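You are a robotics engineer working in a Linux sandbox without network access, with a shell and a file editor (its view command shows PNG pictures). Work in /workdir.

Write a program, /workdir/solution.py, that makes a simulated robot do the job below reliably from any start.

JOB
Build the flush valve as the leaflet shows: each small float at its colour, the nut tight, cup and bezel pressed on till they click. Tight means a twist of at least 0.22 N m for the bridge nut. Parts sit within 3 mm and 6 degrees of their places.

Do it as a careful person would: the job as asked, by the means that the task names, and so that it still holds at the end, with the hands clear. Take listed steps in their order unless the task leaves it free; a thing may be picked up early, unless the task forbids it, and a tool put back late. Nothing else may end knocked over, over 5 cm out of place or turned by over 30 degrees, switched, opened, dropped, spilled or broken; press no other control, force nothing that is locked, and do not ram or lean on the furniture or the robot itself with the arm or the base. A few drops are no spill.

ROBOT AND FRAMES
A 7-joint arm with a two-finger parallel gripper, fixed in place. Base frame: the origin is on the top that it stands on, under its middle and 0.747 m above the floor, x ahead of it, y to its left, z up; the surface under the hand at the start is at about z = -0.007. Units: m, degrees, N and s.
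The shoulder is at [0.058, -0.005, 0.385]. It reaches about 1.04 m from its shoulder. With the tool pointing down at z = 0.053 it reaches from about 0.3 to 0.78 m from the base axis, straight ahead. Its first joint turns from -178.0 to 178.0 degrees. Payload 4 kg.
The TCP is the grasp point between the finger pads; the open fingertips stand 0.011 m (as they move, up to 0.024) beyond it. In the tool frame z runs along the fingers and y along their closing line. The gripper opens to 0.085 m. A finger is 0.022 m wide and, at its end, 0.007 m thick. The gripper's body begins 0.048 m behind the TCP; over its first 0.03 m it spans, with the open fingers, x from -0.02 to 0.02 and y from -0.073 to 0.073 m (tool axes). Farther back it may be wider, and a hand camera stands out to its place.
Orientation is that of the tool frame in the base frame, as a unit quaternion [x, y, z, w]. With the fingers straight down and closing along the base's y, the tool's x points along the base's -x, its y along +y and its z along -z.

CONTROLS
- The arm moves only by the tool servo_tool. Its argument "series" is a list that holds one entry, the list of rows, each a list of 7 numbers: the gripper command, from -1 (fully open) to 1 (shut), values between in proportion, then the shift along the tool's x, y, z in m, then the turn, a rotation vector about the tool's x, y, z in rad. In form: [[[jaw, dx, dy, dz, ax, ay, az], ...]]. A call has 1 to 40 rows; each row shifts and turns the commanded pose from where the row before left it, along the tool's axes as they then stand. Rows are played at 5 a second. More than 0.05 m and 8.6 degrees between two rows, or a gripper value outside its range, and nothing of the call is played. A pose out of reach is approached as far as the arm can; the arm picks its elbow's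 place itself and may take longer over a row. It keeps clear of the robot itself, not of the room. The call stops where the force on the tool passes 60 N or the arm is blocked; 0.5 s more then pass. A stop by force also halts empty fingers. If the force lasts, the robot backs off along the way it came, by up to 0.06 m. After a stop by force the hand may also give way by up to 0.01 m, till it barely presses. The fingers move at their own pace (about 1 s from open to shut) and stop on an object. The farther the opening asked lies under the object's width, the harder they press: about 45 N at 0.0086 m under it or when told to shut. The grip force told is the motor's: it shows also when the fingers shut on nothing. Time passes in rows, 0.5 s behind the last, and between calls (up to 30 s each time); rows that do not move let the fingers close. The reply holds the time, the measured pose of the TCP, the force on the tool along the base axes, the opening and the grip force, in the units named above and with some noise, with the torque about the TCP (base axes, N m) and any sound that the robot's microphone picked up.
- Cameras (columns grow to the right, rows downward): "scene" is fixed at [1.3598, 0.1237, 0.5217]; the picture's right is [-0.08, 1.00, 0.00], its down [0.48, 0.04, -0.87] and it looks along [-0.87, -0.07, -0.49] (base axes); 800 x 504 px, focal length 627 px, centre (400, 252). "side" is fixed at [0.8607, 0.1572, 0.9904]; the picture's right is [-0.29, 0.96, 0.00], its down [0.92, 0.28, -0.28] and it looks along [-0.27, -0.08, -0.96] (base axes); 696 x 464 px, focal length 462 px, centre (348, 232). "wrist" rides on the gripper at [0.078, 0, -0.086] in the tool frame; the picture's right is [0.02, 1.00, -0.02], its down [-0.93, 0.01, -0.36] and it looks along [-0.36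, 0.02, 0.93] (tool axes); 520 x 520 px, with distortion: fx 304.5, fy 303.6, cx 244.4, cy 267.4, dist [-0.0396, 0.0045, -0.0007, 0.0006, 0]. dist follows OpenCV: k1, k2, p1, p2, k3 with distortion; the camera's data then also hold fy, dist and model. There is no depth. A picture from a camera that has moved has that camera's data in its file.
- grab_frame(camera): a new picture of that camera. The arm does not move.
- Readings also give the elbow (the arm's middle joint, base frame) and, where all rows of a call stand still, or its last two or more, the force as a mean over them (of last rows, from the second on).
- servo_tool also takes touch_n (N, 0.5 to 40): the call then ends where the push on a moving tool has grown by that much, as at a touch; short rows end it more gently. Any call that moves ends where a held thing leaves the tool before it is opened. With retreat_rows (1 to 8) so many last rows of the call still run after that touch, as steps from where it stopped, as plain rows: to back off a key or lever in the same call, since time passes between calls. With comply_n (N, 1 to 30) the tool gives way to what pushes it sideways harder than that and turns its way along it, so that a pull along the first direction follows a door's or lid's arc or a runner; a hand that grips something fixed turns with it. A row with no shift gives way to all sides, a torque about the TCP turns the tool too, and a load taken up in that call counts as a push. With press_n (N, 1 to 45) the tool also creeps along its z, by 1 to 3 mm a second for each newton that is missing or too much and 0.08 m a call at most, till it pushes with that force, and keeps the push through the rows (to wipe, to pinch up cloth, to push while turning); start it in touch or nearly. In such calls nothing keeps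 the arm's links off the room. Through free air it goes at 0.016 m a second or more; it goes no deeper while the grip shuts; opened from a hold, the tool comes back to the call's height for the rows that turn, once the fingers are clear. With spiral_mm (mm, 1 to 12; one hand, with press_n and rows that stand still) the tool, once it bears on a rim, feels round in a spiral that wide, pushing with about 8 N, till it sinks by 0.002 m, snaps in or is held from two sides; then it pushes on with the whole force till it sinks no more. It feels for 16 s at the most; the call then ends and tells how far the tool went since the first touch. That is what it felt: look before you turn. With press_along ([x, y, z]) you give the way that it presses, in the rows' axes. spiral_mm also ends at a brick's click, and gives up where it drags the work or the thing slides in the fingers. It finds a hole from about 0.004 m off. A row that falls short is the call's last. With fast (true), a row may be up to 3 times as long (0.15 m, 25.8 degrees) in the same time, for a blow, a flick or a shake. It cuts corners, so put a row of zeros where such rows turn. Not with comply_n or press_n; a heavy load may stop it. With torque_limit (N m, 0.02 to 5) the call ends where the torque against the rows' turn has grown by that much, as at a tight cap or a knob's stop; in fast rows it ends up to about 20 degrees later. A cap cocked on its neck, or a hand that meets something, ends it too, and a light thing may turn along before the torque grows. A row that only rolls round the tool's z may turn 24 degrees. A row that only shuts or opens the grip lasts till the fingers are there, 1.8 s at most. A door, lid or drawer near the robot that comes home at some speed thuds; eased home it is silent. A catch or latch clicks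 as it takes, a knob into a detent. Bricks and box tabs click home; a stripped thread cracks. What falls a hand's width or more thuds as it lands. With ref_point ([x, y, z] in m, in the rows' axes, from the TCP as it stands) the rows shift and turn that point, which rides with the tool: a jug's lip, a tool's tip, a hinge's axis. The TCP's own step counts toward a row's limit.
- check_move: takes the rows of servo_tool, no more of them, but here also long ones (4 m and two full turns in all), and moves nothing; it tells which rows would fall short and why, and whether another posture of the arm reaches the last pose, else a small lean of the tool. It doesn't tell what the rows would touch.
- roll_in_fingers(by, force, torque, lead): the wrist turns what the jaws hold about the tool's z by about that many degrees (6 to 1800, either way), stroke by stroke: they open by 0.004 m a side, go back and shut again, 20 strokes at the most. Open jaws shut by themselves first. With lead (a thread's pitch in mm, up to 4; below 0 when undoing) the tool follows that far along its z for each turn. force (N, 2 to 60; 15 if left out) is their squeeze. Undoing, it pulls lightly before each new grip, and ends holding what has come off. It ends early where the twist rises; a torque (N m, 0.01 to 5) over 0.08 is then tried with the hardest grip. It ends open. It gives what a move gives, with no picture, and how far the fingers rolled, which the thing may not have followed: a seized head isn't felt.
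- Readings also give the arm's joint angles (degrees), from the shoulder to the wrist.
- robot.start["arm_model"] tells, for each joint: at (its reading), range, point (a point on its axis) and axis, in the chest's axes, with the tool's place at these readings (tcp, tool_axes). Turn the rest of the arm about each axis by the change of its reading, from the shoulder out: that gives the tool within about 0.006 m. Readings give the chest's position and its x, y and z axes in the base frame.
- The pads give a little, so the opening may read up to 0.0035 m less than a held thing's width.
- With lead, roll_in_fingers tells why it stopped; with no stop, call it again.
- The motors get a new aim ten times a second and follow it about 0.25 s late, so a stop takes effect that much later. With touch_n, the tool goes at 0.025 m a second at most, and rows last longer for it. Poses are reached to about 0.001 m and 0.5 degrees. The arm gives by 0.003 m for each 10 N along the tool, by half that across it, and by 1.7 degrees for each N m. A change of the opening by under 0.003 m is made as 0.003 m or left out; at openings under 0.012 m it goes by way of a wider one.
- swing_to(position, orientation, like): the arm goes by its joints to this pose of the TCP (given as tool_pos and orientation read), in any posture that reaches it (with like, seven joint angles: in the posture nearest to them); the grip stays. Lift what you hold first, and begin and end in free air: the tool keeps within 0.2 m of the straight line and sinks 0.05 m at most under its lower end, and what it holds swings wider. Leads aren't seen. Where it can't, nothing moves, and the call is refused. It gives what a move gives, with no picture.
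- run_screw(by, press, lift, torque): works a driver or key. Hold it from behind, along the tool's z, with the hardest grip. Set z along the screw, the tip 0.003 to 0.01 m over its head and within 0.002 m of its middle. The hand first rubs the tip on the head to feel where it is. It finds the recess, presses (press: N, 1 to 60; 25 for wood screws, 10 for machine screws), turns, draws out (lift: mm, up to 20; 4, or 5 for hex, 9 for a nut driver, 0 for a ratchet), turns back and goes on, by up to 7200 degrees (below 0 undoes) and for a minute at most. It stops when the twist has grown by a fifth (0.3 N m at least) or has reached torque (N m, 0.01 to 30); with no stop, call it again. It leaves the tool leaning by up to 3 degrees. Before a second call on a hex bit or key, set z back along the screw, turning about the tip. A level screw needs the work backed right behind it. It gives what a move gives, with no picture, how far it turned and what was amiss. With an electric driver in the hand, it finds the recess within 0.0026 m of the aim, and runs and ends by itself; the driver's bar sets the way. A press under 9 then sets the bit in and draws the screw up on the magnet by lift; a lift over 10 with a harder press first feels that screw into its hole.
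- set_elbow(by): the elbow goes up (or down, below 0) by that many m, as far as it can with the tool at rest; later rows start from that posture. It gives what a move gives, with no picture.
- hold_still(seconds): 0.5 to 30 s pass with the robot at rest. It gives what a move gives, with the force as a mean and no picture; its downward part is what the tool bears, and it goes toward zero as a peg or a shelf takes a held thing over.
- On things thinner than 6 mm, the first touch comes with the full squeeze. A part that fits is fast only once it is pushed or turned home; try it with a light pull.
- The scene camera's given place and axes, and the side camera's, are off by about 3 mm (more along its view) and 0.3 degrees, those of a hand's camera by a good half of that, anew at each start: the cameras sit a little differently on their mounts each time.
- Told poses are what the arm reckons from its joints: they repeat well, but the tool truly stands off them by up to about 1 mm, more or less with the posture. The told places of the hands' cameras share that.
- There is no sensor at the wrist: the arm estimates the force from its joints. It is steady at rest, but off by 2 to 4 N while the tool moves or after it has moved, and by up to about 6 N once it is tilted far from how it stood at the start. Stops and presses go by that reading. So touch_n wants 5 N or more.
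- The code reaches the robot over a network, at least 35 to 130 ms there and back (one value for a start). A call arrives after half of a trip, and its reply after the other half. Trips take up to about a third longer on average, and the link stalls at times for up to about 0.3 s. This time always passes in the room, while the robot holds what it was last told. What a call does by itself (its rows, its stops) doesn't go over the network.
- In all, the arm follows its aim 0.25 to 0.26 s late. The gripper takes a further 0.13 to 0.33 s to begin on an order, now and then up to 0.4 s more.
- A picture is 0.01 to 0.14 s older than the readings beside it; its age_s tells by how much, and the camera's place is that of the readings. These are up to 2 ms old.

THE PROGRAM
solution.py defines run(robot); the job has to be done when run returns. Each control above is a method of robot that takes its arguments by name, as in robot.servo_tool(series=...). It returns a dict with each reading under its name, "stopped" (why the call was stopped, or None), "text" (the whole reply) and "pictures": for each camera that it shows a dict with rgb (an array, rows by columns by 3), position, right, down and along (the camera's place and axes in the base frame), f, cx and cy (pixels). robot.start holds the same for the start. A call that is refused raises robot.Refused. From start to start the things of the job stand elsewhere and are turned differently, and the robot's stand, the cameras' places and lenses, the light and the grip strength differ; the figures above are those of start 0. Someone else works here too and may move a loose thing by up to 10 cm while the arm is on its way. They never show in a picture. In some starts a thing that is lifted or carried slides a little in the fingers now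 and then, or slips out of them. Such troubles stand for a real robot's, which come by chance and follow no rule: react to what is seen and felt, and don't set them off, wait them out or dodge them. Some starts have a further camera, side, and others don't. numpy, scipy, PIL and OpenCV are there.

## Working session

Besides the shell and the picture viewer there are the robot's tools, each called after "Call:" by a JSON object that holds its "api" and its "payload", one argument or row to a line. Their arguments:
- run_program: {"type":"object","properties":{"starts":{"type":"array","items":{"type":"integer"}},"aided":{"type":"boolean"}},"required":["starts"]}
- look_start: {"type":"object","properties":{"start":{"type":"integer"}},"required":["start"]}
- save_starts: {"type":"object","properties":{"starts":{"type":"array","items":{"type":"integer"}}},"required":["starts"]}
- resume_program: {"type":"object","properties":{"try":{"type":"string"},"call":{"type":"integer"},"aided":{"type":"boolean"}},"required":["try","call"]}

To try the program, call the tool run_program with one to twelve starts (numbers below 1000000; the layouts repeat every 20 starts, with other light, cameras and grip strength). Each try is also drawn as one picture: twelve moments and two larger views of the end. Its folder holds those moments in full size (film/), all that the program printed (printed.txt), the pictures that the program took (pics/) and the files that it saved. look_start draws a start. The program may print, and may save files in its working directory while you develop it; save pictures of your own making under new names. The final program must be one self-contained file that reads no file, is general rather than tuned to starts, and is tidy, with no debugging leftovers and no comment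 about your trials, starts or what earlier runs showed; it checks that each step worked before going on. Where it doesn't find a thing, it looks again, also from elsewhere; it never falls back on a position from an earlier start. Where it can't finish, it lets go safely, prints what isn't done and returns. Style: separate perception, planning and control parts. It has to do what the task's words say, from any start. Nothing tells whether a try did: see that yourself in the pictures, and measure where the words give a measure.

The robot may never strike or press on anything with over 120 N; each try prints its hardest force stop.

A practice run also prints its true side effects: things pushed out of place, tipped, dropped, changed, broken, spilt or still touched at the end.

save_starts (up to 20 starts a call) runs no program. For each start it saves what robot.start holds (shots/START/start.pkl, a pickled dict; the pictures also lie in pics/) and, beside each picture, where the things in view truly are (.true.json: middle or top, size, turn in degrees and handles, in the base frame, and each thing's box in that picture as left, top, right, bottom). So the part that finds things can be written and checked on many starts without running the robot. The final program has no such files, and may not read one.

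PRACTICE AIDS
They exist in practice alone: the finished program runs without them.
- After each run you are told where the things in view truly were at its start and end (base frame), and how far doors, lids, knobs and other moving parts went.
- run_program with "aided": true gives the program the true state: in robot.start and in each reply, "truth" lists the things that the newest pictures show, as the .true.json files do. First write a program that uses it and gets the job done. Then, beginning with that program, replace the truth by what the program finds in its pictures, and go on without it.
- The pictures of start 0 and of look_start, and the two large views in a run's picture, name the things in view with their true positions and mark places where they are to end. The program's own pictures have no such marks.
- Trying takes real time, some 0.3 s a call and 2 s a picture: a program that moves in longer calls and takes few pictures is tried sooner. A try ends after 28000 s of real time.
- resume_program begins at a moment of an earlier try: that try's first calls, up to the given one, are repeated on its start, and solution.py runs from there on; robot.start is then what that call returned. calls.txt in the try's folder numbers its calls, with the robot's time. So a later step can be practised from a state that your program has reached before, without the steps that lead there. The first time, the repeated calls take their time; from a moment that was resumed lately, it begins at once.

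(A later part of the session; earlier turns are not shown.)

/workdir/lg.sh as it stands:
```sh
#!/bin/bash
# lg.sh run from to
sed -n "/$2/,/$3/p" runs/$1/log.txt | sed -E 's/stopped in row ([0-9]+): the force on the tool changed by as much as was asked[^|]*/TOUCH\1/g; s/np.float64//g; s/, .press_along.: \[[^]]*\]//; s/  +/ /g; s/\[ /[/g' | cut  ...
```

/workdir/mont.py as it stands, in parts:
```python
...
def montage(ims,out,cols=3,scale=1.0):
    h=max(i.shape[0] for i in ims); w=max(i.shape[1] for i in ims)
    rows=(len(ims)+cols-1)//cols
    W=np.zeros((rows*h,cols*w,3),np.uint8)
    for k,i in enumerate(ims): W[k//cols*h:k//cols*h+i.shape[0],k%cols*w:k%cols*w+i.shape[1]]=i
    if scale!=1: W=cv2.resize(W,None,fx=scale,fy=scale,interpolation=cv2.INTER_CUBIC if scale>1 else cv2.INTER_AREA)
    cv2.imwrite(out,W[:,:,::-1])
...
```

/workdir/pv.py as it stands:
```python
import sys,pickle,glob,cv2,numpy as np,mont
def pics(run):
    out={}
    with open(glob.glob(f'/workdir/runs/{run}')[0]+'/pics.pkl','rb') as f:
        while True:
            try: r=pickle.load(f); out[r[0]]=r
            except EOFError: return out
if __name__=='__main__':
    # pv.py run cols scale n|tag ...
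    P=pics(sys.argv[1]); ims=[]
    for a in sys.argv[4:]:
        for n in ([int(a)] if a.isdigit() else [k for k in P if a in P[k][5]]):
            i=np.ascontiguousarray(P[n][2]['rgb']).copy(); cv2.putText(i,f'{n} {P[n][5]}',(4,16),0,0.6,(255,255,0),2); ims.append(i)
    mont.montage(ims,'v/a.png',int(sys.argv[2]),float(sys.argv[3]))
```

Call:
{"api": "run_program", "payload": {
  "starts": [10,11,12,13,14,15],
  "aided": true
}}

```text
start 10: the program ran to its end; ended at 341 s after 210 calls; force stops 0; side effects: none; picture: runs/010_start10/film.png
truly, at the start (base frame, m): flush valve body middle [0.454, 0.333, 0.086], turned -139.0 degrees; valve seal middle [0.47, 0.028, 0.01], turned 88.0 degrees; valve piston middle [0.464, 0.113, 0.017], turned -130.0 degrees; main float middle [0.378, 0.047, 0.024], turned 134.0 degrees; long float stop middle [0.483, 0.578, 0.027], turned -19.0 degrees; half flush float middle [0.291, 0.131, 0.018], turned -22.0 degrees; short float stop middle [0.388, 0.16, 0.014], turned -45.0 degrees; full flush float middle [0.317, 0.048, 0.018], turned 40.0 degrees; valve bridge middle [0.291, 0.619, 0.008], turned 97.0 degrees; ring button middle [0.429, 0.531, 0.017], turned -33.0 degrees; centre button middle [0.353, 0.09, 0.021], turned -179.0 degrees; bridge nut middle [0.374, 0.523, 0.011], turned 84.0 degrees; button cup middle [0.355, 0.627, 0.019], turned -137.0 degrees; button bezel middle [0.466, 0.685, 0.011], turned -65.0 degrees; float tray middle [0.386, 0.083, 0.005], turned 88.0 degrees
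truly, at the end (base frame, m): flush valve body middle [0.454, 0.333, 0.086], turned -139.0 degrees; valve seal middle [0.453, 0.333, 0.039], turned 174.0 degrees; valve piston middle [0.454, 0.334, 0.059], turned -154.0 degrees; main float middle [0.455, 0.333, 0.093], turned 41.0 degrees; long float stop middle [0.493, 0.367, 0.056], turned -48.0 degrees; half flush float middle [0.492, 0.367, 0.094], turned 12.0 degrees; short float stop middle [0.415, 0.299, 0.042], turned -94.0 degrees; full flush float middle [0.415, 0.299, 0.067], turned -19.0 degrees; valve bridge middle [0.291, 0.619, 0.008], turned 97.0 degrees; ring button middle [0.429, 0.531, 0.017], turned -33.0 degrees; centre button middle [0.353, 0.09, 0.021], turned -179.0 degrees; bridge nut middle [0.374, 0.523, 0.011], turned 84.0 degrees; button cup middle [0.355, 0.627, 0.019], turned -137.0 degrees; button bezel middle [0.466, 0.685, 0.011], turned -65.0 degrees; button tray middle [0.393, 0.604, 0.005], turned 95.0 degrees; float tray middle [0.386, 0.083, 0.005], turned 88.0 degrees
valve bridge failed no route None [0.49 0.37 0.2 ]
{'name': 'valve bridge', 'centre': [0.291, 0.619, 0.008], 'size': [0.128, 0.039, 0.009], 'yaw': 97.0, 'tilt': 0, 'foot_top_z': [0.003, 0.013]}

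start 11: the program ran to its end; ended at 698 s after 390 calls; force stops 0; side effects: the hand isn't clear of flush inner; picture: runs/010_start11/film.png
truly, at the start (base frame, m): flush valve body middle [0.628, 0.019, 0.076], turned 115.0 degrees; valve seal middle [0.85, -0.186, 0.005], turned 131.0 degrees; valve piston middle [0.794, -0.095, 0.012], turned 91.0 degrees; main float middle [0.402, 0.139, 0.018], turned -28.0 degrees; long float stop middle [0.703, -0.198, 0.021], turned 162.0 degrees; half flush float middle [0.724, -0.283, 0.013], turned 39.0 degrees; short float stop middle [0.705, -0.153, 0.009], turned 62.0 degrees; full flush float middle [0.642, -0.217, 0.013], turned 155.0 degrees; valve bridge middle [0.342, 0.091, 0.003], turned -42.0 degrees; ring button middle [0.499, 0.139, 0.012], turned -2.0 degrees; centre button middle [0.533, 0.202, 0.016], turned 59.0 degrees; bridge nut middle [0.442, 0.063, 0.006], turned 128.0 degrees; button cup middle [0.776, -0.23, 0.014], turned 111.0 degrees; button bezel middle [0.48, 0.209, 0.006], turned 121.0 degrees; button tray middle [0.43, 0.138, 0.001], turned 131.0 degrees
truly, at the end (base frame, m): flush valve body middle [0.628, 0.019, 0.076], turned 115.0 degrees; valve seal middle [0.628, 0.019, 0.032], turned 145.0 degrees; valve piston middle [0.628, 0.019, 0.051], turned 43.0 degrees; main float middle [0.627, 0.018, 0.083], turned -50.0 degrees; long float stop middle [0.648, -0.025, 0.048], turned -95.0 degrees; half flush float middle [0.648, -0.025, 0.084], turned -20.0 degrees; short float stop middle [0.607, 0.063, 0.036], turned 86.0 degrees; full flush float middle [0.608, 0.063, 0.059], turned 115.0 degrees; valve bridge middle [0.628, 0.019, 0.117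], turned -65.0 degrees; ring button middle [0.628, 0.019, 0.174], turned 1.0 degrees; centre button middle [0.628, 0.019, 0.178], turned 28.0 degrees; bridge nut middle [0.628, 0.019, 0.128], turned -7.0 degrees; button cup middle [0.628, 0.019, 0.16], turned 175.0 degrees; button bezel middle [0.628, 0.019, 0.171], turned 114.0 degrees; button tray middle [0.43, 0.138, 0.001], turned 131.0 degrees; float tray middle [0.75, -0.21, 0.001], turned 131.0 degrees
SPIRAL button cup [ -0.63  -0.02 168.53]
snap at 25 {'heard': 'snap'}
centre button ends [ -0.91  -0.27 173.52] tilt 0
snap at 25 {'heard': 'snap'}
button bezel ends [ -0.35  -1.55 176.86] tilt 0

start 12: the program ran to its end; ended at 733 s after 402 calls; force stops 0; side effects: none; picture: runs/010_start12/film.png
truly, at the start (base frame, m): flush valve body middle [0.562, -0.006, 0.076], turned 42.0 degrees; valve seal middle [0.85, -0.116, 0.007], turned 140.0 degrees; valve piston middle [0.779, -0.045, 0.013], turned 148.0 degrees; main float middle [0.361, 0.224, 0.02], turned 93.0 degrees; long float stop middle [0.453, 0.232, 0.023], turned -56.0 degrees; half flush float middle [0.727, -0.244, 0.014], turned 50.0 degrees; short float stop middle [0.723, -0.116, 0.011], turned 27.0 degrees; full flush float middle [0.681, -0.163, 0.014], turned 131.0 degrees; valve bridge middle [0.304, 0.18, 0.006], turned -51.0 degrees; ring button middle [0.426, 0.19, 0.013], turned -54.0 degrees; centre button middle [0.721, -0.146, 0.017], turned -33.0 degrees; bridge nut middle [0.393, 0.131, 0.008], turned -109.0 degrees; button cup middle [0.789, -0.165, 0.015], turned -125.0 degrees; button bezel middle [0.405, 0.29, 0.008], turned 144.0 degrees; button tray middle [0.382, 0.208, 0.003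], turned 122.0 degrees; flush valve leaflet middle [0.351, -0.167, 0.13], turned 139.0 degrees
truly, at the end (base frame, m): flush valve body middle [0.562, -0.006, 0.076], turned 41.0 degrees; valve seal middle [0.562, -0.006, 0.034], turned 64.0 degrees; valve piston middle [0.562, -0.006, 0.052], turned -152.0 degrees; main float middle [0.562, -0.007, 0.083], turned 123.0 degrees; long float stop middle [0.526, -0.037, 0.049], turned -87.0 degrees; half flush float middle [0.527, -0.037, 0.084], turned 116.0 degrees; short float stop middle [0.597, 0.025, 0.037], turned 7.0 degrees; full flush float middle [0.598, 0.024, 0.059], turned 14.0 degrees; valve bridge middle [0.562, -0.006, 0.116], turned -139.0 degrees; ring button middle [0.562, -0.007, 0.171], turned -80.0 degrees; centre button middle [0.562, -0.006, 0.175], turned 25.0 degrees; bridge nut middle [0.562, -0.006, 0.127], turned 96.0 degrees; button cup middle [0.562, -0.006, 0.158], turned -154.0 degrees; button bezel middle [0.562, -0.006, 0.168], turned 55.0 degrees; flush valve leaflet middle [0.351, -0.167, 0.13], turned 139.0 degrees; float tray middle [0.761, -0.15, 0.003], turned 140.0 degrees
SPIRAL valve seal [  0.19   0.84 145.46]
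SPIRAL full flush float [ 50.17  -1.37 140.57]
snap at 35 {'heard': 'snap'}
SPIRAL ring button [ -0.91   0.26 185.84]
SPIRAL button bezel [  0.66  -0.24 185.07]
snap at 15 {'heard': 'snap'}

start 13: the program ran to its end; ended at 763 s after 419 calls; force stops 0; side effects: the hand isn't clear of flush inner; picture: runs/010_start13/film.png
truly, at the start (base frame, m): flush valve body middle [0.539, -0.044, 0.08], turned 84.0 degrees; valve seal middle [0.763, -0.247, 0.005], turned 131.0 degrees; valve piston middle [0.672, -0.16, 0.011], turned 135.0 degrees; main float middle [0.71, -0.298, 0.019], turned 79.0 degrees; long float stop middle [0.617, -0.261, 0.022], turned 17.0 degrees; half flush float middle [0.602, -0.379, 0.012], turned 125.0 degrees; short float stop middle [0.61, -0.219, 0.008], turned 76.0 degrees; full flush float middle [0.541, -0.275, 0.012], turned 136.0 degrees; valve bridge middle [0.306, 0.065, 0.003], turned -60.0 degrees; ring button middle [0.442, 0.077, 0.011], turned 51.0 degrees; centre button middle [0.474, 0.176, 0.015], turned 133.0 degrees; bridge nut middle [0.39, 0.093, 0.005], turned 153.0 degrees; button cup middle [0.333, 0.139, 0.013], turned -28.0 degrees; button bezel middle [0.397, 0.211, 0.006], turned -21.0 degrees; flush valve leaflet middle [0.274, -0.254, 0.126], turned 119.0 degrees; yellow t-shirt middle [0.668, -0.551, 0.026], its own corners (two of the hem, then the upper outer ends) [[0.615, -0.493, -0.005], [0.667, -0.543, -0.005], [0.623, -0.651, -0.005], [0.694, -0.46, -0.005]], the middle of its top edge [0.703, -0.631, -0.001], 20% lying open
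truly, at the end (base frame, m): flush valve body middle [0.539, -0.044, 0.08], turned 84.0 degrees; valve seal middle [0.539, -0.044, 0.033], turned 157.0 degrees; valve piston middle [0.539, -0.043, 0.053], turned -141.0 degrees; main float middle [0.539, -0.043, 0.087], turned 174.0 degrees; long float stop middle [0.533, -0.095, 0.05], turned 99.0 degrees; half flush float middle [0.533, -0.095, 0.088], turned -111.0 degrees; short float stop middle [0.545, 0.007, 0.037], turned 49.0 degrees; full flush float middle [0.545, 0.007, 0.062], turned 39.0 degrees; valve bridge middle [0.539, -0.043, 0.124], turned -96.0 degrees; ring button middle [0.539, -0.044, 0.184], turned 55.0 degrees; centre button middle [0.54, -0.043, 0.188], turned 113.0 degrees; bridge nut middle [0.539, -0.044, 0.135], turned 17.0 degrees; button cup middle [0.539, -0.044, 0.17], turned -37.0 degrees; button bezel middle [0.539, -0.044, 0.181], turned -36.0 degrees; button tray middle [0.375, 0.136, 0.0], turned 125.0 degrees; float tray middle [0.661, -0.265, 0.0], turned 131.0 degrees
snap at 25 {'heard': 'snap'}
SPIRAL centre button [  0.08  -0.46 198.65]
centre button ends [  0.56  -1.33 174.23] tilt 0
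snap at 35 {'heard': 'snap'}

start 14: the program ran to its end; ended at 771 s after 396 calls; force stops 0; side effects: the hand isn't clear of flush bezel; picture: runs/010_start14/film.png
truly, at the start (base frame, m): flush valve body middle [0.539, -0.024, 0.079], turned 149.0 degrees; valve seal middle [0.785, -0.25, 0.008], turned 135.0 degrees; valve piston middle [0.325, 0.162, 0.014], turned 133.0 degrees; main float middle [0.709, -0.307, 0.021], turned -10.0 degrees; long float stop middle [0.435, 0.151, 0.024], turned -86.0 degrees; half flush float middle [0.675, -0.374, 0.015], turned 46.0 degrees; short float stop middle [0.627, -0.218, 0.011], turned -140.0 degrees; full flush float middle [0.574, -0.291, 0.015], turned 32.0 degrees; valve bridge middle [0.274, 0.11, 0.006], turned -50.0 degrees; ring button middle [0.436, 0.101, 0.014], turned 86.0 degrees; centre button middle [0.673, -0.263, 0.018], turned 96.0 degrees; bridge nut middle [0.379, 0.075, 0.009], turned -3.0 degrees; button cup middle [0.711, -0.191, 0.016], turned 115.0 degrees; button bezel middle [0.375, 0.234, 0.009], turned -120.0 degrees; flush valve leaflet middle [0.305, -0.259, 0.131], turned 126.0 degrees; float tray middle [0.69, -0.271, 0.004], turned 135.0 degrees
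truly, at the end (base frame, m): flush valve body middle [0.539, -0.024, 0.079], turned 149.0 degrees; valve seal middle [0.539, -0.024, 0.035], turned 166.0 degrees; valve piston middle [0.539, -0.023, 0.054], turned 153.0 degrees; main float middle [0.539, -0.024, 0.086], turned 14.0 degrees; long float stop middle [0.58, -0.049, 0.051], turned -30.0 degrees; half flush float middle [0.58, -0.049, 0.087], turned 15.0 degrees; short float stop middle [0.498, 0.001, 0.038], turned -136.0 degrees; full flush float middle [0.498, 0.001, 0.062], turned -16.0 degrees; valve bridge middle [0.54, -0.024, 0.12], turned -31.0 degrees; ring button middle [0.539, -0.025, 0.176], turned 95.0 degrees; centre button middle [0.539, -0.025, 0.18], turned -175.0 degrees; bridge nut middle [0.539, -0.024, 0.131], turned 114.0 degrees; button cup middle [0.539, -0.024, 0.163], turned 151.0 degrees; button bezel middle [0.542, -0.023, 0.181], turned -146.0 degrees; button tray middle [0.357, 0.14, 0.004], turned 122.0 degrees; flush valve leaflet middle [0.305, -0.259, 0.131], turned 126.0 degrees
SPIRAL valve seal [  0.15   0.36 125.65]
SPIRAL bridge nut [ -0.2    0.28 138.01]
snap at 35 {'heard': 'snap'}
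centre button ends [ -0.28   0.55 173.59] tilt 0
SPIRAL button bezel [  0.    -0.3  185.73]
button bezel ends [ -2.3   -2.54 174.54] tilt 19

start 15: the program ran to its end; ended at 712 s after 393 calls; force stops 0; side effects: the hand isn't clear of flush inner; picture: runs/010_start15/film.png
truly, at the start (base frame, m): flush valve body middle [0.475, 0.409, 0.083], turned 3.0 degrees; valve seal middle [0.537, 0.07, 0.006], turned 86.0 degrees; valve piston middle [0.473, 0.704, 0.013], turned 173.0 degrees; main float middle [0.466, 0.091, 0.02], turned 35.0 degrees; long float stop middle [0.51, 0.568, 0.023], turned 15.0 degrees; half flush float middle [0.385, 0.083, 0.014], turned 92.0 degrees; short float stop middle [0.459, 0.187, 0.009], turned 169.0 degrees; full flush float middle [0.39, 0.188, 0.014], turned -44.0 degrees; valve bridge middle [0.392, 0.705, 0.004], turned 60.0 degrees; ring button middle [0.472, 0.598, 0.013], turned -79.0 degrees; centre button middle [0.434, 0.169, 0.017], turned -27.0 degrees; bridge nut middle [0.406, 0.603, 0.006], turned 38.0 degrees; button cup middle [0.555, 0.181, 0.015], turned 104.0 degrees; button bezel middle [0.563, 0.672, 0.007], turned 144.0 degrees; float tray middle [0.457, 0.129, 0.001], turned 86.0 degrees; yellow t-shirt middle [0.294, -0.106, 0.027], its own corners (two of the hem, then the upper outer ends) [[0.291, -0.027, -0.003], [0.298, -0.099, -0.003], [0.194, -0.153, -0.004], [0.372, -0.054, -0.004]], the middle of its top edge [0.269, -0.189, 0.0], 20% lying open
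truly, at the end (base frame, m): flush valve body middle [0.475, 0.409, 0.083], turned 3.0 degrees; valve seal middle [0.476, 0.409, 0.035], turned 107.0 degrees; valve piston middle [0.474, 0.408, 0.056], turned 95.0 degrees; main float middle [0.474, 0.408, 0.09], turned -27.0 degrees; long float stop middle [0.424, 0.406, 0.052], turned 63.0 degrees; half flush float middle [0.423, 0.406, 0.091], turned 3.0 degrees; short float stop middle [0.527, 0.411, 0.039], turned 137.0 degrees; full flush float middle [0.527, 0.41, 0.064], turned -27.0 degrees; valve bridge middle [0.475, 0.409, 0.127], turned 3.0 degrees; ring button middle [0.475, 0.409, 0.188], turned -118.0 degrees; centre button middle [0.475, 0.409, 0.192], turned -28.0 degrees; bridge nut middle [0.475, 0.409, 0.139], turned 158.0 degrees; button cup middle [0.475, 0.409, 0.173], turned 167.0 degrees; button bezel middle [0.475, 0.409, 0.185], turned 138.0 degrees; flush valve leaflet middle [0.168, 0.395, 0.128], turned 77.0 degrees; button tray middle [0.462, 0.66, 0.001], turned 62.0 degrees
snap at 25 {'heard': 'snap'}
centre button ends [  1.09  -0.55 173.72] tilt 0
SPIRAL button bezel [  1.32   0.44 186.19]
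snap at 25 {'heard': 'snap'}
```

```bash
cd /workdir && python3 pv.py 009_start0 3 0.9 "hover main" "hover short" "low short" && ./lg.sh 009_start0 "after main" "shut short" 200 | grep -v "in hand"; grep -c . runs/010_*/log.txt; grep -H "MOVED" runs/010_*/log.txt; grep -ho "heard: .*" runs/0{09,10}_*/log.txt | sort | uniq -c
```

```text
 #101 picture wrist after main float
{'name': 'main float', 'centre': [0.598, 0.032, 0.081], 'size': [0.05, 0.05, 0.039], 'yaw': -175.0, 'tilt': 0, 'foot_top_z': [0.061, 0.1]}
 #102 servo p [595.5 28.7 216.7] err [0. 0.2 -0.54] F [0.6 -0.3 1.7] M [-0.09 0.3 0.15] w 27.9/0 
route 1.7s 95
 #103 servo p [720.4 -112.6 106.9] err [-0.3 -0.14 -0.32] F [1.2 -1.6 2. ] M [0.58 -0.12 -0.12] w 27.9/0 
joints [11. 71. 10. 53. 32. 64. -111.]
pick short float stop tilt 38
 #104 picture wrist hover short float stop
 #105 servo p [720.5 -112.3 49. ] err [-0.2 0.16 -0.6 ] F [1.5 -1. 3.7] M [0.56 -0.05 -0.09] w 27.9/0 
 #106 picture wrist low short float stop
fit [0.35 0.84 -0.06 -0. ] [0.08 0.08 0.47 0. ] sup 1.00
 #107 servo p [720.4 -111.4 49.4] err [-0.66 0.22 -0.2 ] F [1.6 -0.9 2.8] M [0.44 -0.07 -0.08] w 27.9/0 
 #108 servo {'touch_n': 10} p [720.8 -111.8 26.7] err [-0.26 -0.18 -0.46] F [2.2 -0.2 3.3] M [0.53 0.07 -0.15] w 27.9/0 
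 #109 servo p [720.8 -111.8 26.8] err [-0.26 -0.18 -0.36] F [2.4 -0.2 3.5] M [0.52 0.08 -0.17] w 14.9/28 
width 14.9 nominal 15.5
 #110 picture wrist shut short float stop
runs/010_start10/log.txt:400
runs/010_start11/log.txt:749
runs/010_start12/log.txt:763
runs/010_start13/log.txt:779
runs/010_start14/log.txt:758
runs/010_start15/log.txt:748
runs/010_start11/log.txt:MOVED LOW
runs/010_start13/log.txt:MOVED LOW
     11 heard: snap
```

View /workdir/v/a.png

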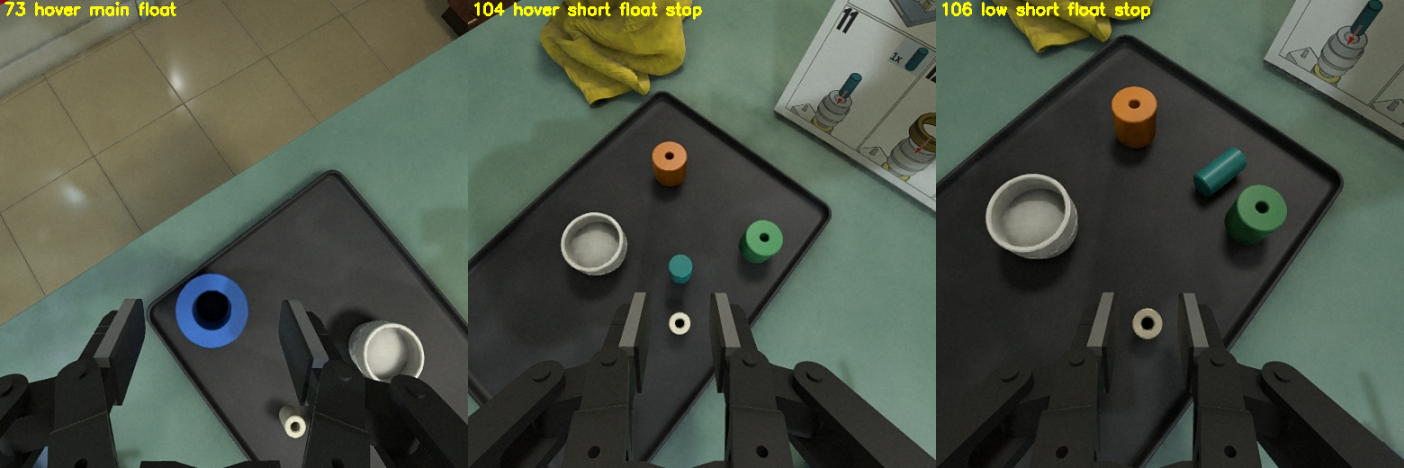

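```bash
cd /workdir && python3 - <<'E'
import re,glob,numpy as np
np.set_printoptions(precision=1,suppress=True)
for f in sorted(glob.glob('runs/010_*/log.txt')):
    tag='';out=[];tilt=0;k=0
    for l in open(f):
        if l.startswith('pick'): tilt=l.split()[-1]
        if 'picture wrist' in l: tag=l.split('wrist ')[1].strip();k=0
        if 'in hand' in l and tag.startswith('over'):
            v=list(map(float,re.findall(r'-?\d+\.\d*',l)))
            if k==0: s='%s(%s) %.1f,%.1f,%.0f°/%.2f'%(tag[5:].replace('valve ','').replace(' float','').replace('button ','')[:8],tilt,v[0],v[2],v[3],v[-1])
            else: out.append(s+'|%.2f'%v[-1])
            k+=1
    print(f[9:16],'; '.join(out))
E
./lg.sh 010_start14 "pick button bezel" "ends" 330 | grep -E "TOUCH|spiral|lowered|over err|width|press|name|body fit" | sed -E 's/ err \[[^]]*\] F/ F/'; grep -h -A1 "lowered.*" runs/010_start1[1235]/log.txt | grep -E "^lowered" | awk '{print $2,$(NF-0)}' | tr '\n' ' '
```

```text
start10 seal(30) -0.3,-2.0,-0°/0.69|0.61; piston(30) 0.4,-0.8,-1°/0.70|0.71; main(30) 0.3,-0.6,-1°/0.84|0.77; short st(20) 0.3,-0.3,-1°/0.91|0.92; long sto(10) 0.8,-1.2,-0°/0.90|0.76; full flu(30) 0.5,-0.6,-1°/0.84|0.77; half flu(-10) 2.4,-1.7,-1°/0.85|0.51
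start11 seal(38) -0.2,-1.6,2°/0.62|0.62; piston(30) 0.3,-1.2,-1°/0.82|0.66; main(30) 0.4,-1.3,-1°/0.89|0.72; short st(30) 0.2,-0.8,-1°/0.86|0.83; long sto(30) 0.3,-3.4,-0°/0.87|0.74; full flu(30) 0.3,-1.1,-1°/0.90|0.90; half flu(30) 0.3,-1.0,-1°/0.83|0.78; bridge(0) 0.1,-0.5,-0°/1.00|0.98; bridge n(0) 2.3,-2.5,-2°/0.76|0.42; cup(10) 0.4,-0.3,-1°/0.38|0.38; ring but(30) 0.9,-0.8,1°/0.71|0.73; centre b(30) -0.0,-0.1,0°/0.87|0.84; bezel(0) 0.8,-0.5,-1°/0.70|0.67
start12 seal(38) -0.9,1.3,6°/0.47|0.34; piston(38) 0.7,0.3,0°/0.68|0.66; main(30) 1.1,-0.8,-0°/0.85|0.78; short st(20) 0.3,-0.7,-1°/0.86|0.85; long sto(30) 0.2,-1.1,-0°/0.83|0.80; full flu(20) 0.4,-1.4,-0°/0.95|0.72; half flu(30) 0.2,-1.1,-1°/0.86|0.83; bridge(0) 0.1,-0.2,-0°/0.99|0.99; bridge n(0) 1.6,-1.8,-2°/0.66|0.57; cup(10) 0.4,-0.6,-2°/0.76|0.60; ring but(30) 0.6,-2.1,-0°/0.71|0.55; centre b(30) 0.2,-0.5,1°/0.95|0.82; bezel(0) 0.4,-0.2,-1°/0.62|0.64
start13 seal(30) -0.2,-0.1,-0°/0.56|0.56; piston(30) 0.2,-0.5,-1°/0.77|0.75; main(30) 0.2,-0.3,-1°/0.87|0.77; short st(30) 0.1,0.1,-1°/0.81|0.69; long sto(30) 0.2,-0.1,-0°/0.88|0.89; full flu(30) 0.3,-0.7,-1°/0.90|0.82; half flu(30) 0.3,-0.6,-1°/0.83|0.76; bridge(-10) 0.2,-0.3,-0°/0.94|0.92; bridge n(0) 1.4,-1.4,-1°/0.71|0.63; cup(0) 0.8,-0.6,-1°/0.78|0.75; ring but(30) 0.5,-0.9,-1°/0.80|0.72; centre b(30) 0.2,0.1,0°/0.85|0.85; bezel(0) 0.6,-0.1,-1°/0.62|0.62
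start14 seal(38) -0.2,-1.6,0°/0.54|0.46; piston(30) 0.5,-2.1,-1°/0.65|0.56; main(30) 0.2,-0.6,-0°/0.77|0.78; short st(30) 0.0,-0.1,-1°/0.80|0.72; long sto(30) 0.1,-0.5,-0°/0.70|0.86; full flu(20) 2.1,0.1,1°/0.79|0.21; half flu(30) -0.2,-0.7,1°/0.77|0.81; bridge(-20) -0.1,0.1,0°/0.99|0.97; bridge n(0) 2.0,-2.1,-2°/0.78|0.54; cup(0) 0.7,-1.0,-0°/0.91|0.85; ring but(30) 0.8,-2.7,0°/0.78|0.67; centre b(30) 0.2,0.3,0°/0.81|0.81; bezel(0) 0.6,-0.6,-1°/0.72|0.76
start15 seal(30) -0.5,-0.5,-0°/0.69|0.69; piston(30) 0.8,-0.4,-0°/0.72|0.72; main(30) 0.4,-0.4,-1°/0.85|0.75; short st(0) 1.8,-1.6,-2°/0.91|0.70; long sto(30) 0.3,-3.4,-0°/0.83|0.73; full flu(10) -0.7,0.2,2°/0.90|0.68; half flu(30) 0.5,-0.7,-1°/0.82|0.78; bridge(20) 0.0,-0.3,-0°/0.96|0.95; bridge n(0) 1.6,-1.7,-2°/0.72|0.65; cup(0) 0.8,-0.7,-1°/0.78|0.72; ring but(30) -0.2,-1.1,-1°/0.79|0.68; centre b(30) 0.1,-1.1,-0°/0.84|0.60; bezel(30) -0.1,1.6,-0°/0.80|0.64
width 54.7 nominal 55.0
body fit [-0.5 -1.28 -0.3 ] [0.02 -0.07 0.03] sd [0.5 0.53 0.65] sup 0.80
body fit [-0.81 -0.16 0.04] [-0.08 -0.04 0.11] sd [0.39 0.35 0.62] sup 0.91
body fit [-1.2 -0.55 1.09] [-0.03 -0.1 -0.08] sd [0.27 0.33 0.51] sup 0.85
over err [0.33 0.59 0.34] slide 0
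 #381 servo {'touch_n': 7} p [540. -23.7 203.6] F [-1.5 0.8 2.3] M [-0.12 -0.09 0. ] w 54.7/34 TOUCH8
lowered False part at [0. -0.3 185.73]
 #383 servo {'press_n': 8, 'spiral_mm': 3} p [541.7 -24.5 202.1] F [-6.5 4.5 8.1] M [0.01 -0.09 0.07] w 54.7/35 the tool went since the first touch: [0.0015, -0.0007, -0.0014]
spiral [-2. -0.59 184.17]
 #384 servo {'touch_n': 7} p [542.4 -24.1 201.3] F [-1.7 0.3 1.1] M [0.1 -0.09 -0.01] w 54.7/34 TOUCH3
lowered False part at [-2.41 -1.32 183.34]
{'name': 'button bezel', 'centre': [0.541, -0.024, 0.181], 'size': [0.055, 0.055, 0.014], 'yaw': -147.0, 'tilt': 16, 'foot_top_z': [0.165, 0.197]}
 #390 servo {'touch_n': 7} p [539.1 -24.2 213.7] F [-1.6 0.5 2.3] M [-0.09 -0.02 0.08] w 42.8/0 TOUCH8
 #391 servo {'press_n': 15} p [539.8 -25.2 212.8] F [-4.5 -0.3 15.2] M [-0.33 0.08 0.1 ] w 43.6/4 
pressed 10.3
 #392 servo {'press_n': 25} p [541.6 -30.9 211.6] F [-4. -5.8 23. ] M [-0.55 0.22 -0.02] w 42.5/6 
pressed 9.1
 #393 servo {'press_n': 35} p [541.3 -30.5 211.9] F [-1.4 -0.6 -0.6] M [0.21 -0.07 0.13] w 43.2/0 stopped in row 6: the held thing left the tool; the commanded pose is now the measured one stopped in row 6: the held thing left the tool; the commanded pose is now the measured one
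pressed 9.4
 #394 servo {'press_n': 45} p [545.3 -25.8 200.3] F [-5.7 8.4 31.9] M [0.04 0.05 0.04] w 52.9/37 
pressed -2.2
False 99.63] True 72.42] False 71.35] False ] False 32.34] False 51.87] True 102.29] True 121.39] False 136.97] False 168.53] True 157.84] True 176.52] True 180.76] False 176.68] False 145.46] False 107.21] True 74.51] True 82.08] True 42.42] False 88.51] False 140.57] True 53.01] False 78.56] False 121.98] False 135.79] False 157.82] False 185.84] True 173.94] True 182.35] False 185.07] True ] True 72.65] True 75.16] False 70.86] False 58.37] True 31.97] False 51.14] False 78.07] True 121.61] False 137.26] False 156.66] True 176.25] False 198.65] True 181.08] False 176.45] True ] True 78.26] False 70.94] True 67.38] False 31.93] True 74.65] False ] False 122.11] False 136.09] False 156.84] True 174.71] True 180.73] False 186.19] True 175.49] 
```

```bash
cd /workdir && python3 pv.py 010_start14 4 0.75 "shut button bezel" "sight button bezel" "down button bezel" "open button bezel" "after button bezel" "low button bezel" "down centre"
```

```text
(no output)
```

View /workdir/v/a.png

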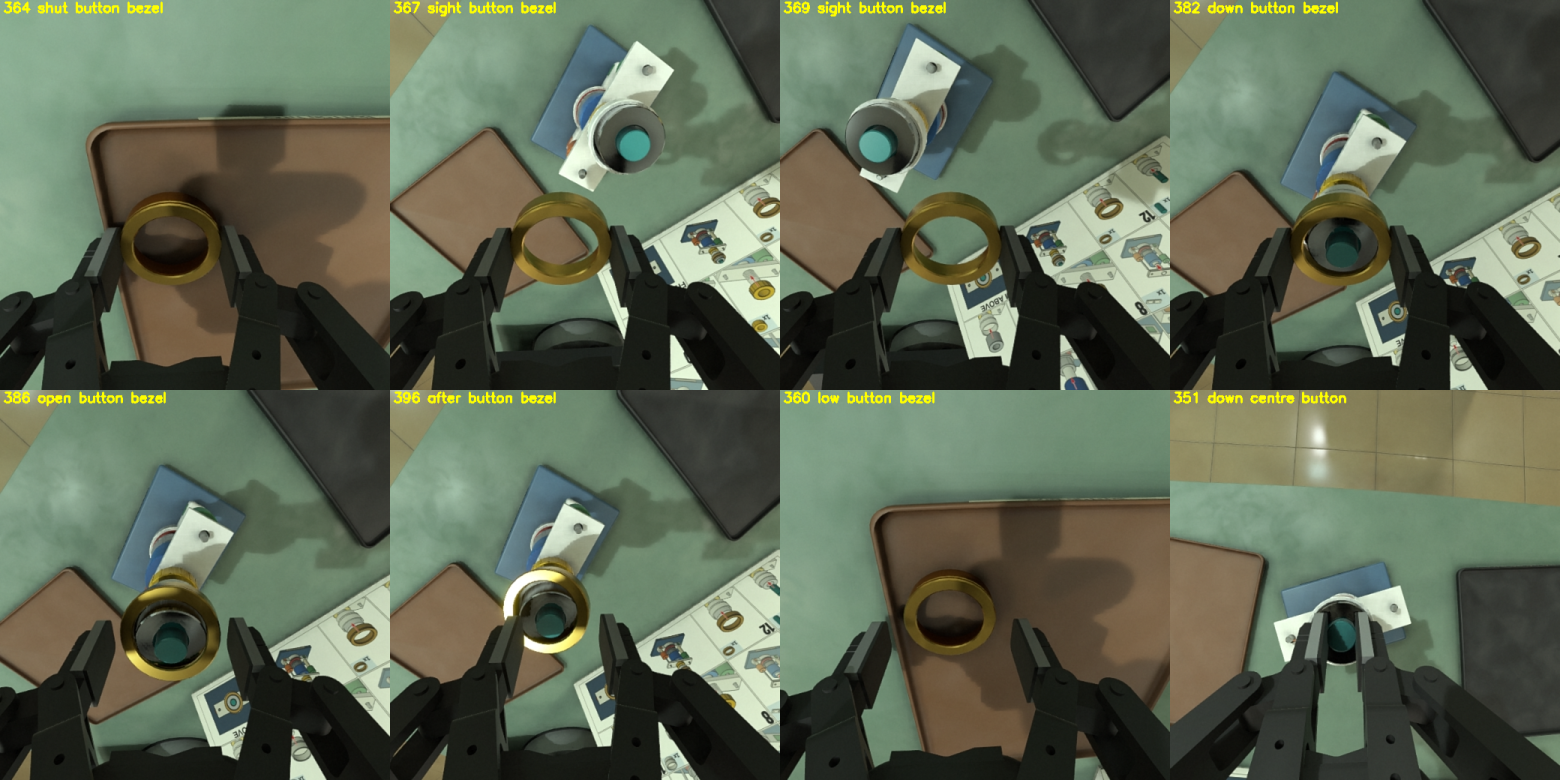

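```bash
cd /workdir && cat > z1.py <<'E'
from pv import *
ims=[]
def crop(run,tag,c,r,k=0):
    P=pics(run); n=[i for i in P if P[i][5].startswith(tag)][k]; im=P[n][2]['rgb'][c[1]-r:c[1]+r,c[0]-r:c[0]+r]
    im=cv2.resize(im,(390,390),interpolation=cv2.INTER_CUBIC); im=(255*(im/255)**0.75).astype(np.uint8); cv2.putText(im,tag,(4,16),0,0.6,(255,255,0),2); ims.append(im)
for t in ['valve seal','valve piston','short float','full flush','bridge nut','button cup','ring button','button bezel']: crop('010_start15','sight '+t,(255,335),90)
crop('010_start14','sight button bezel',(235,325),90); crop('010_start10','sight half',(255,335),90);crop('010_start10','sight long',(255,335),90); crop('009_start1','down short',(215,130),125)
mont.montage(ims,'v/a.png',4)
E
python3 z1.py
```

```text
(no output)
```

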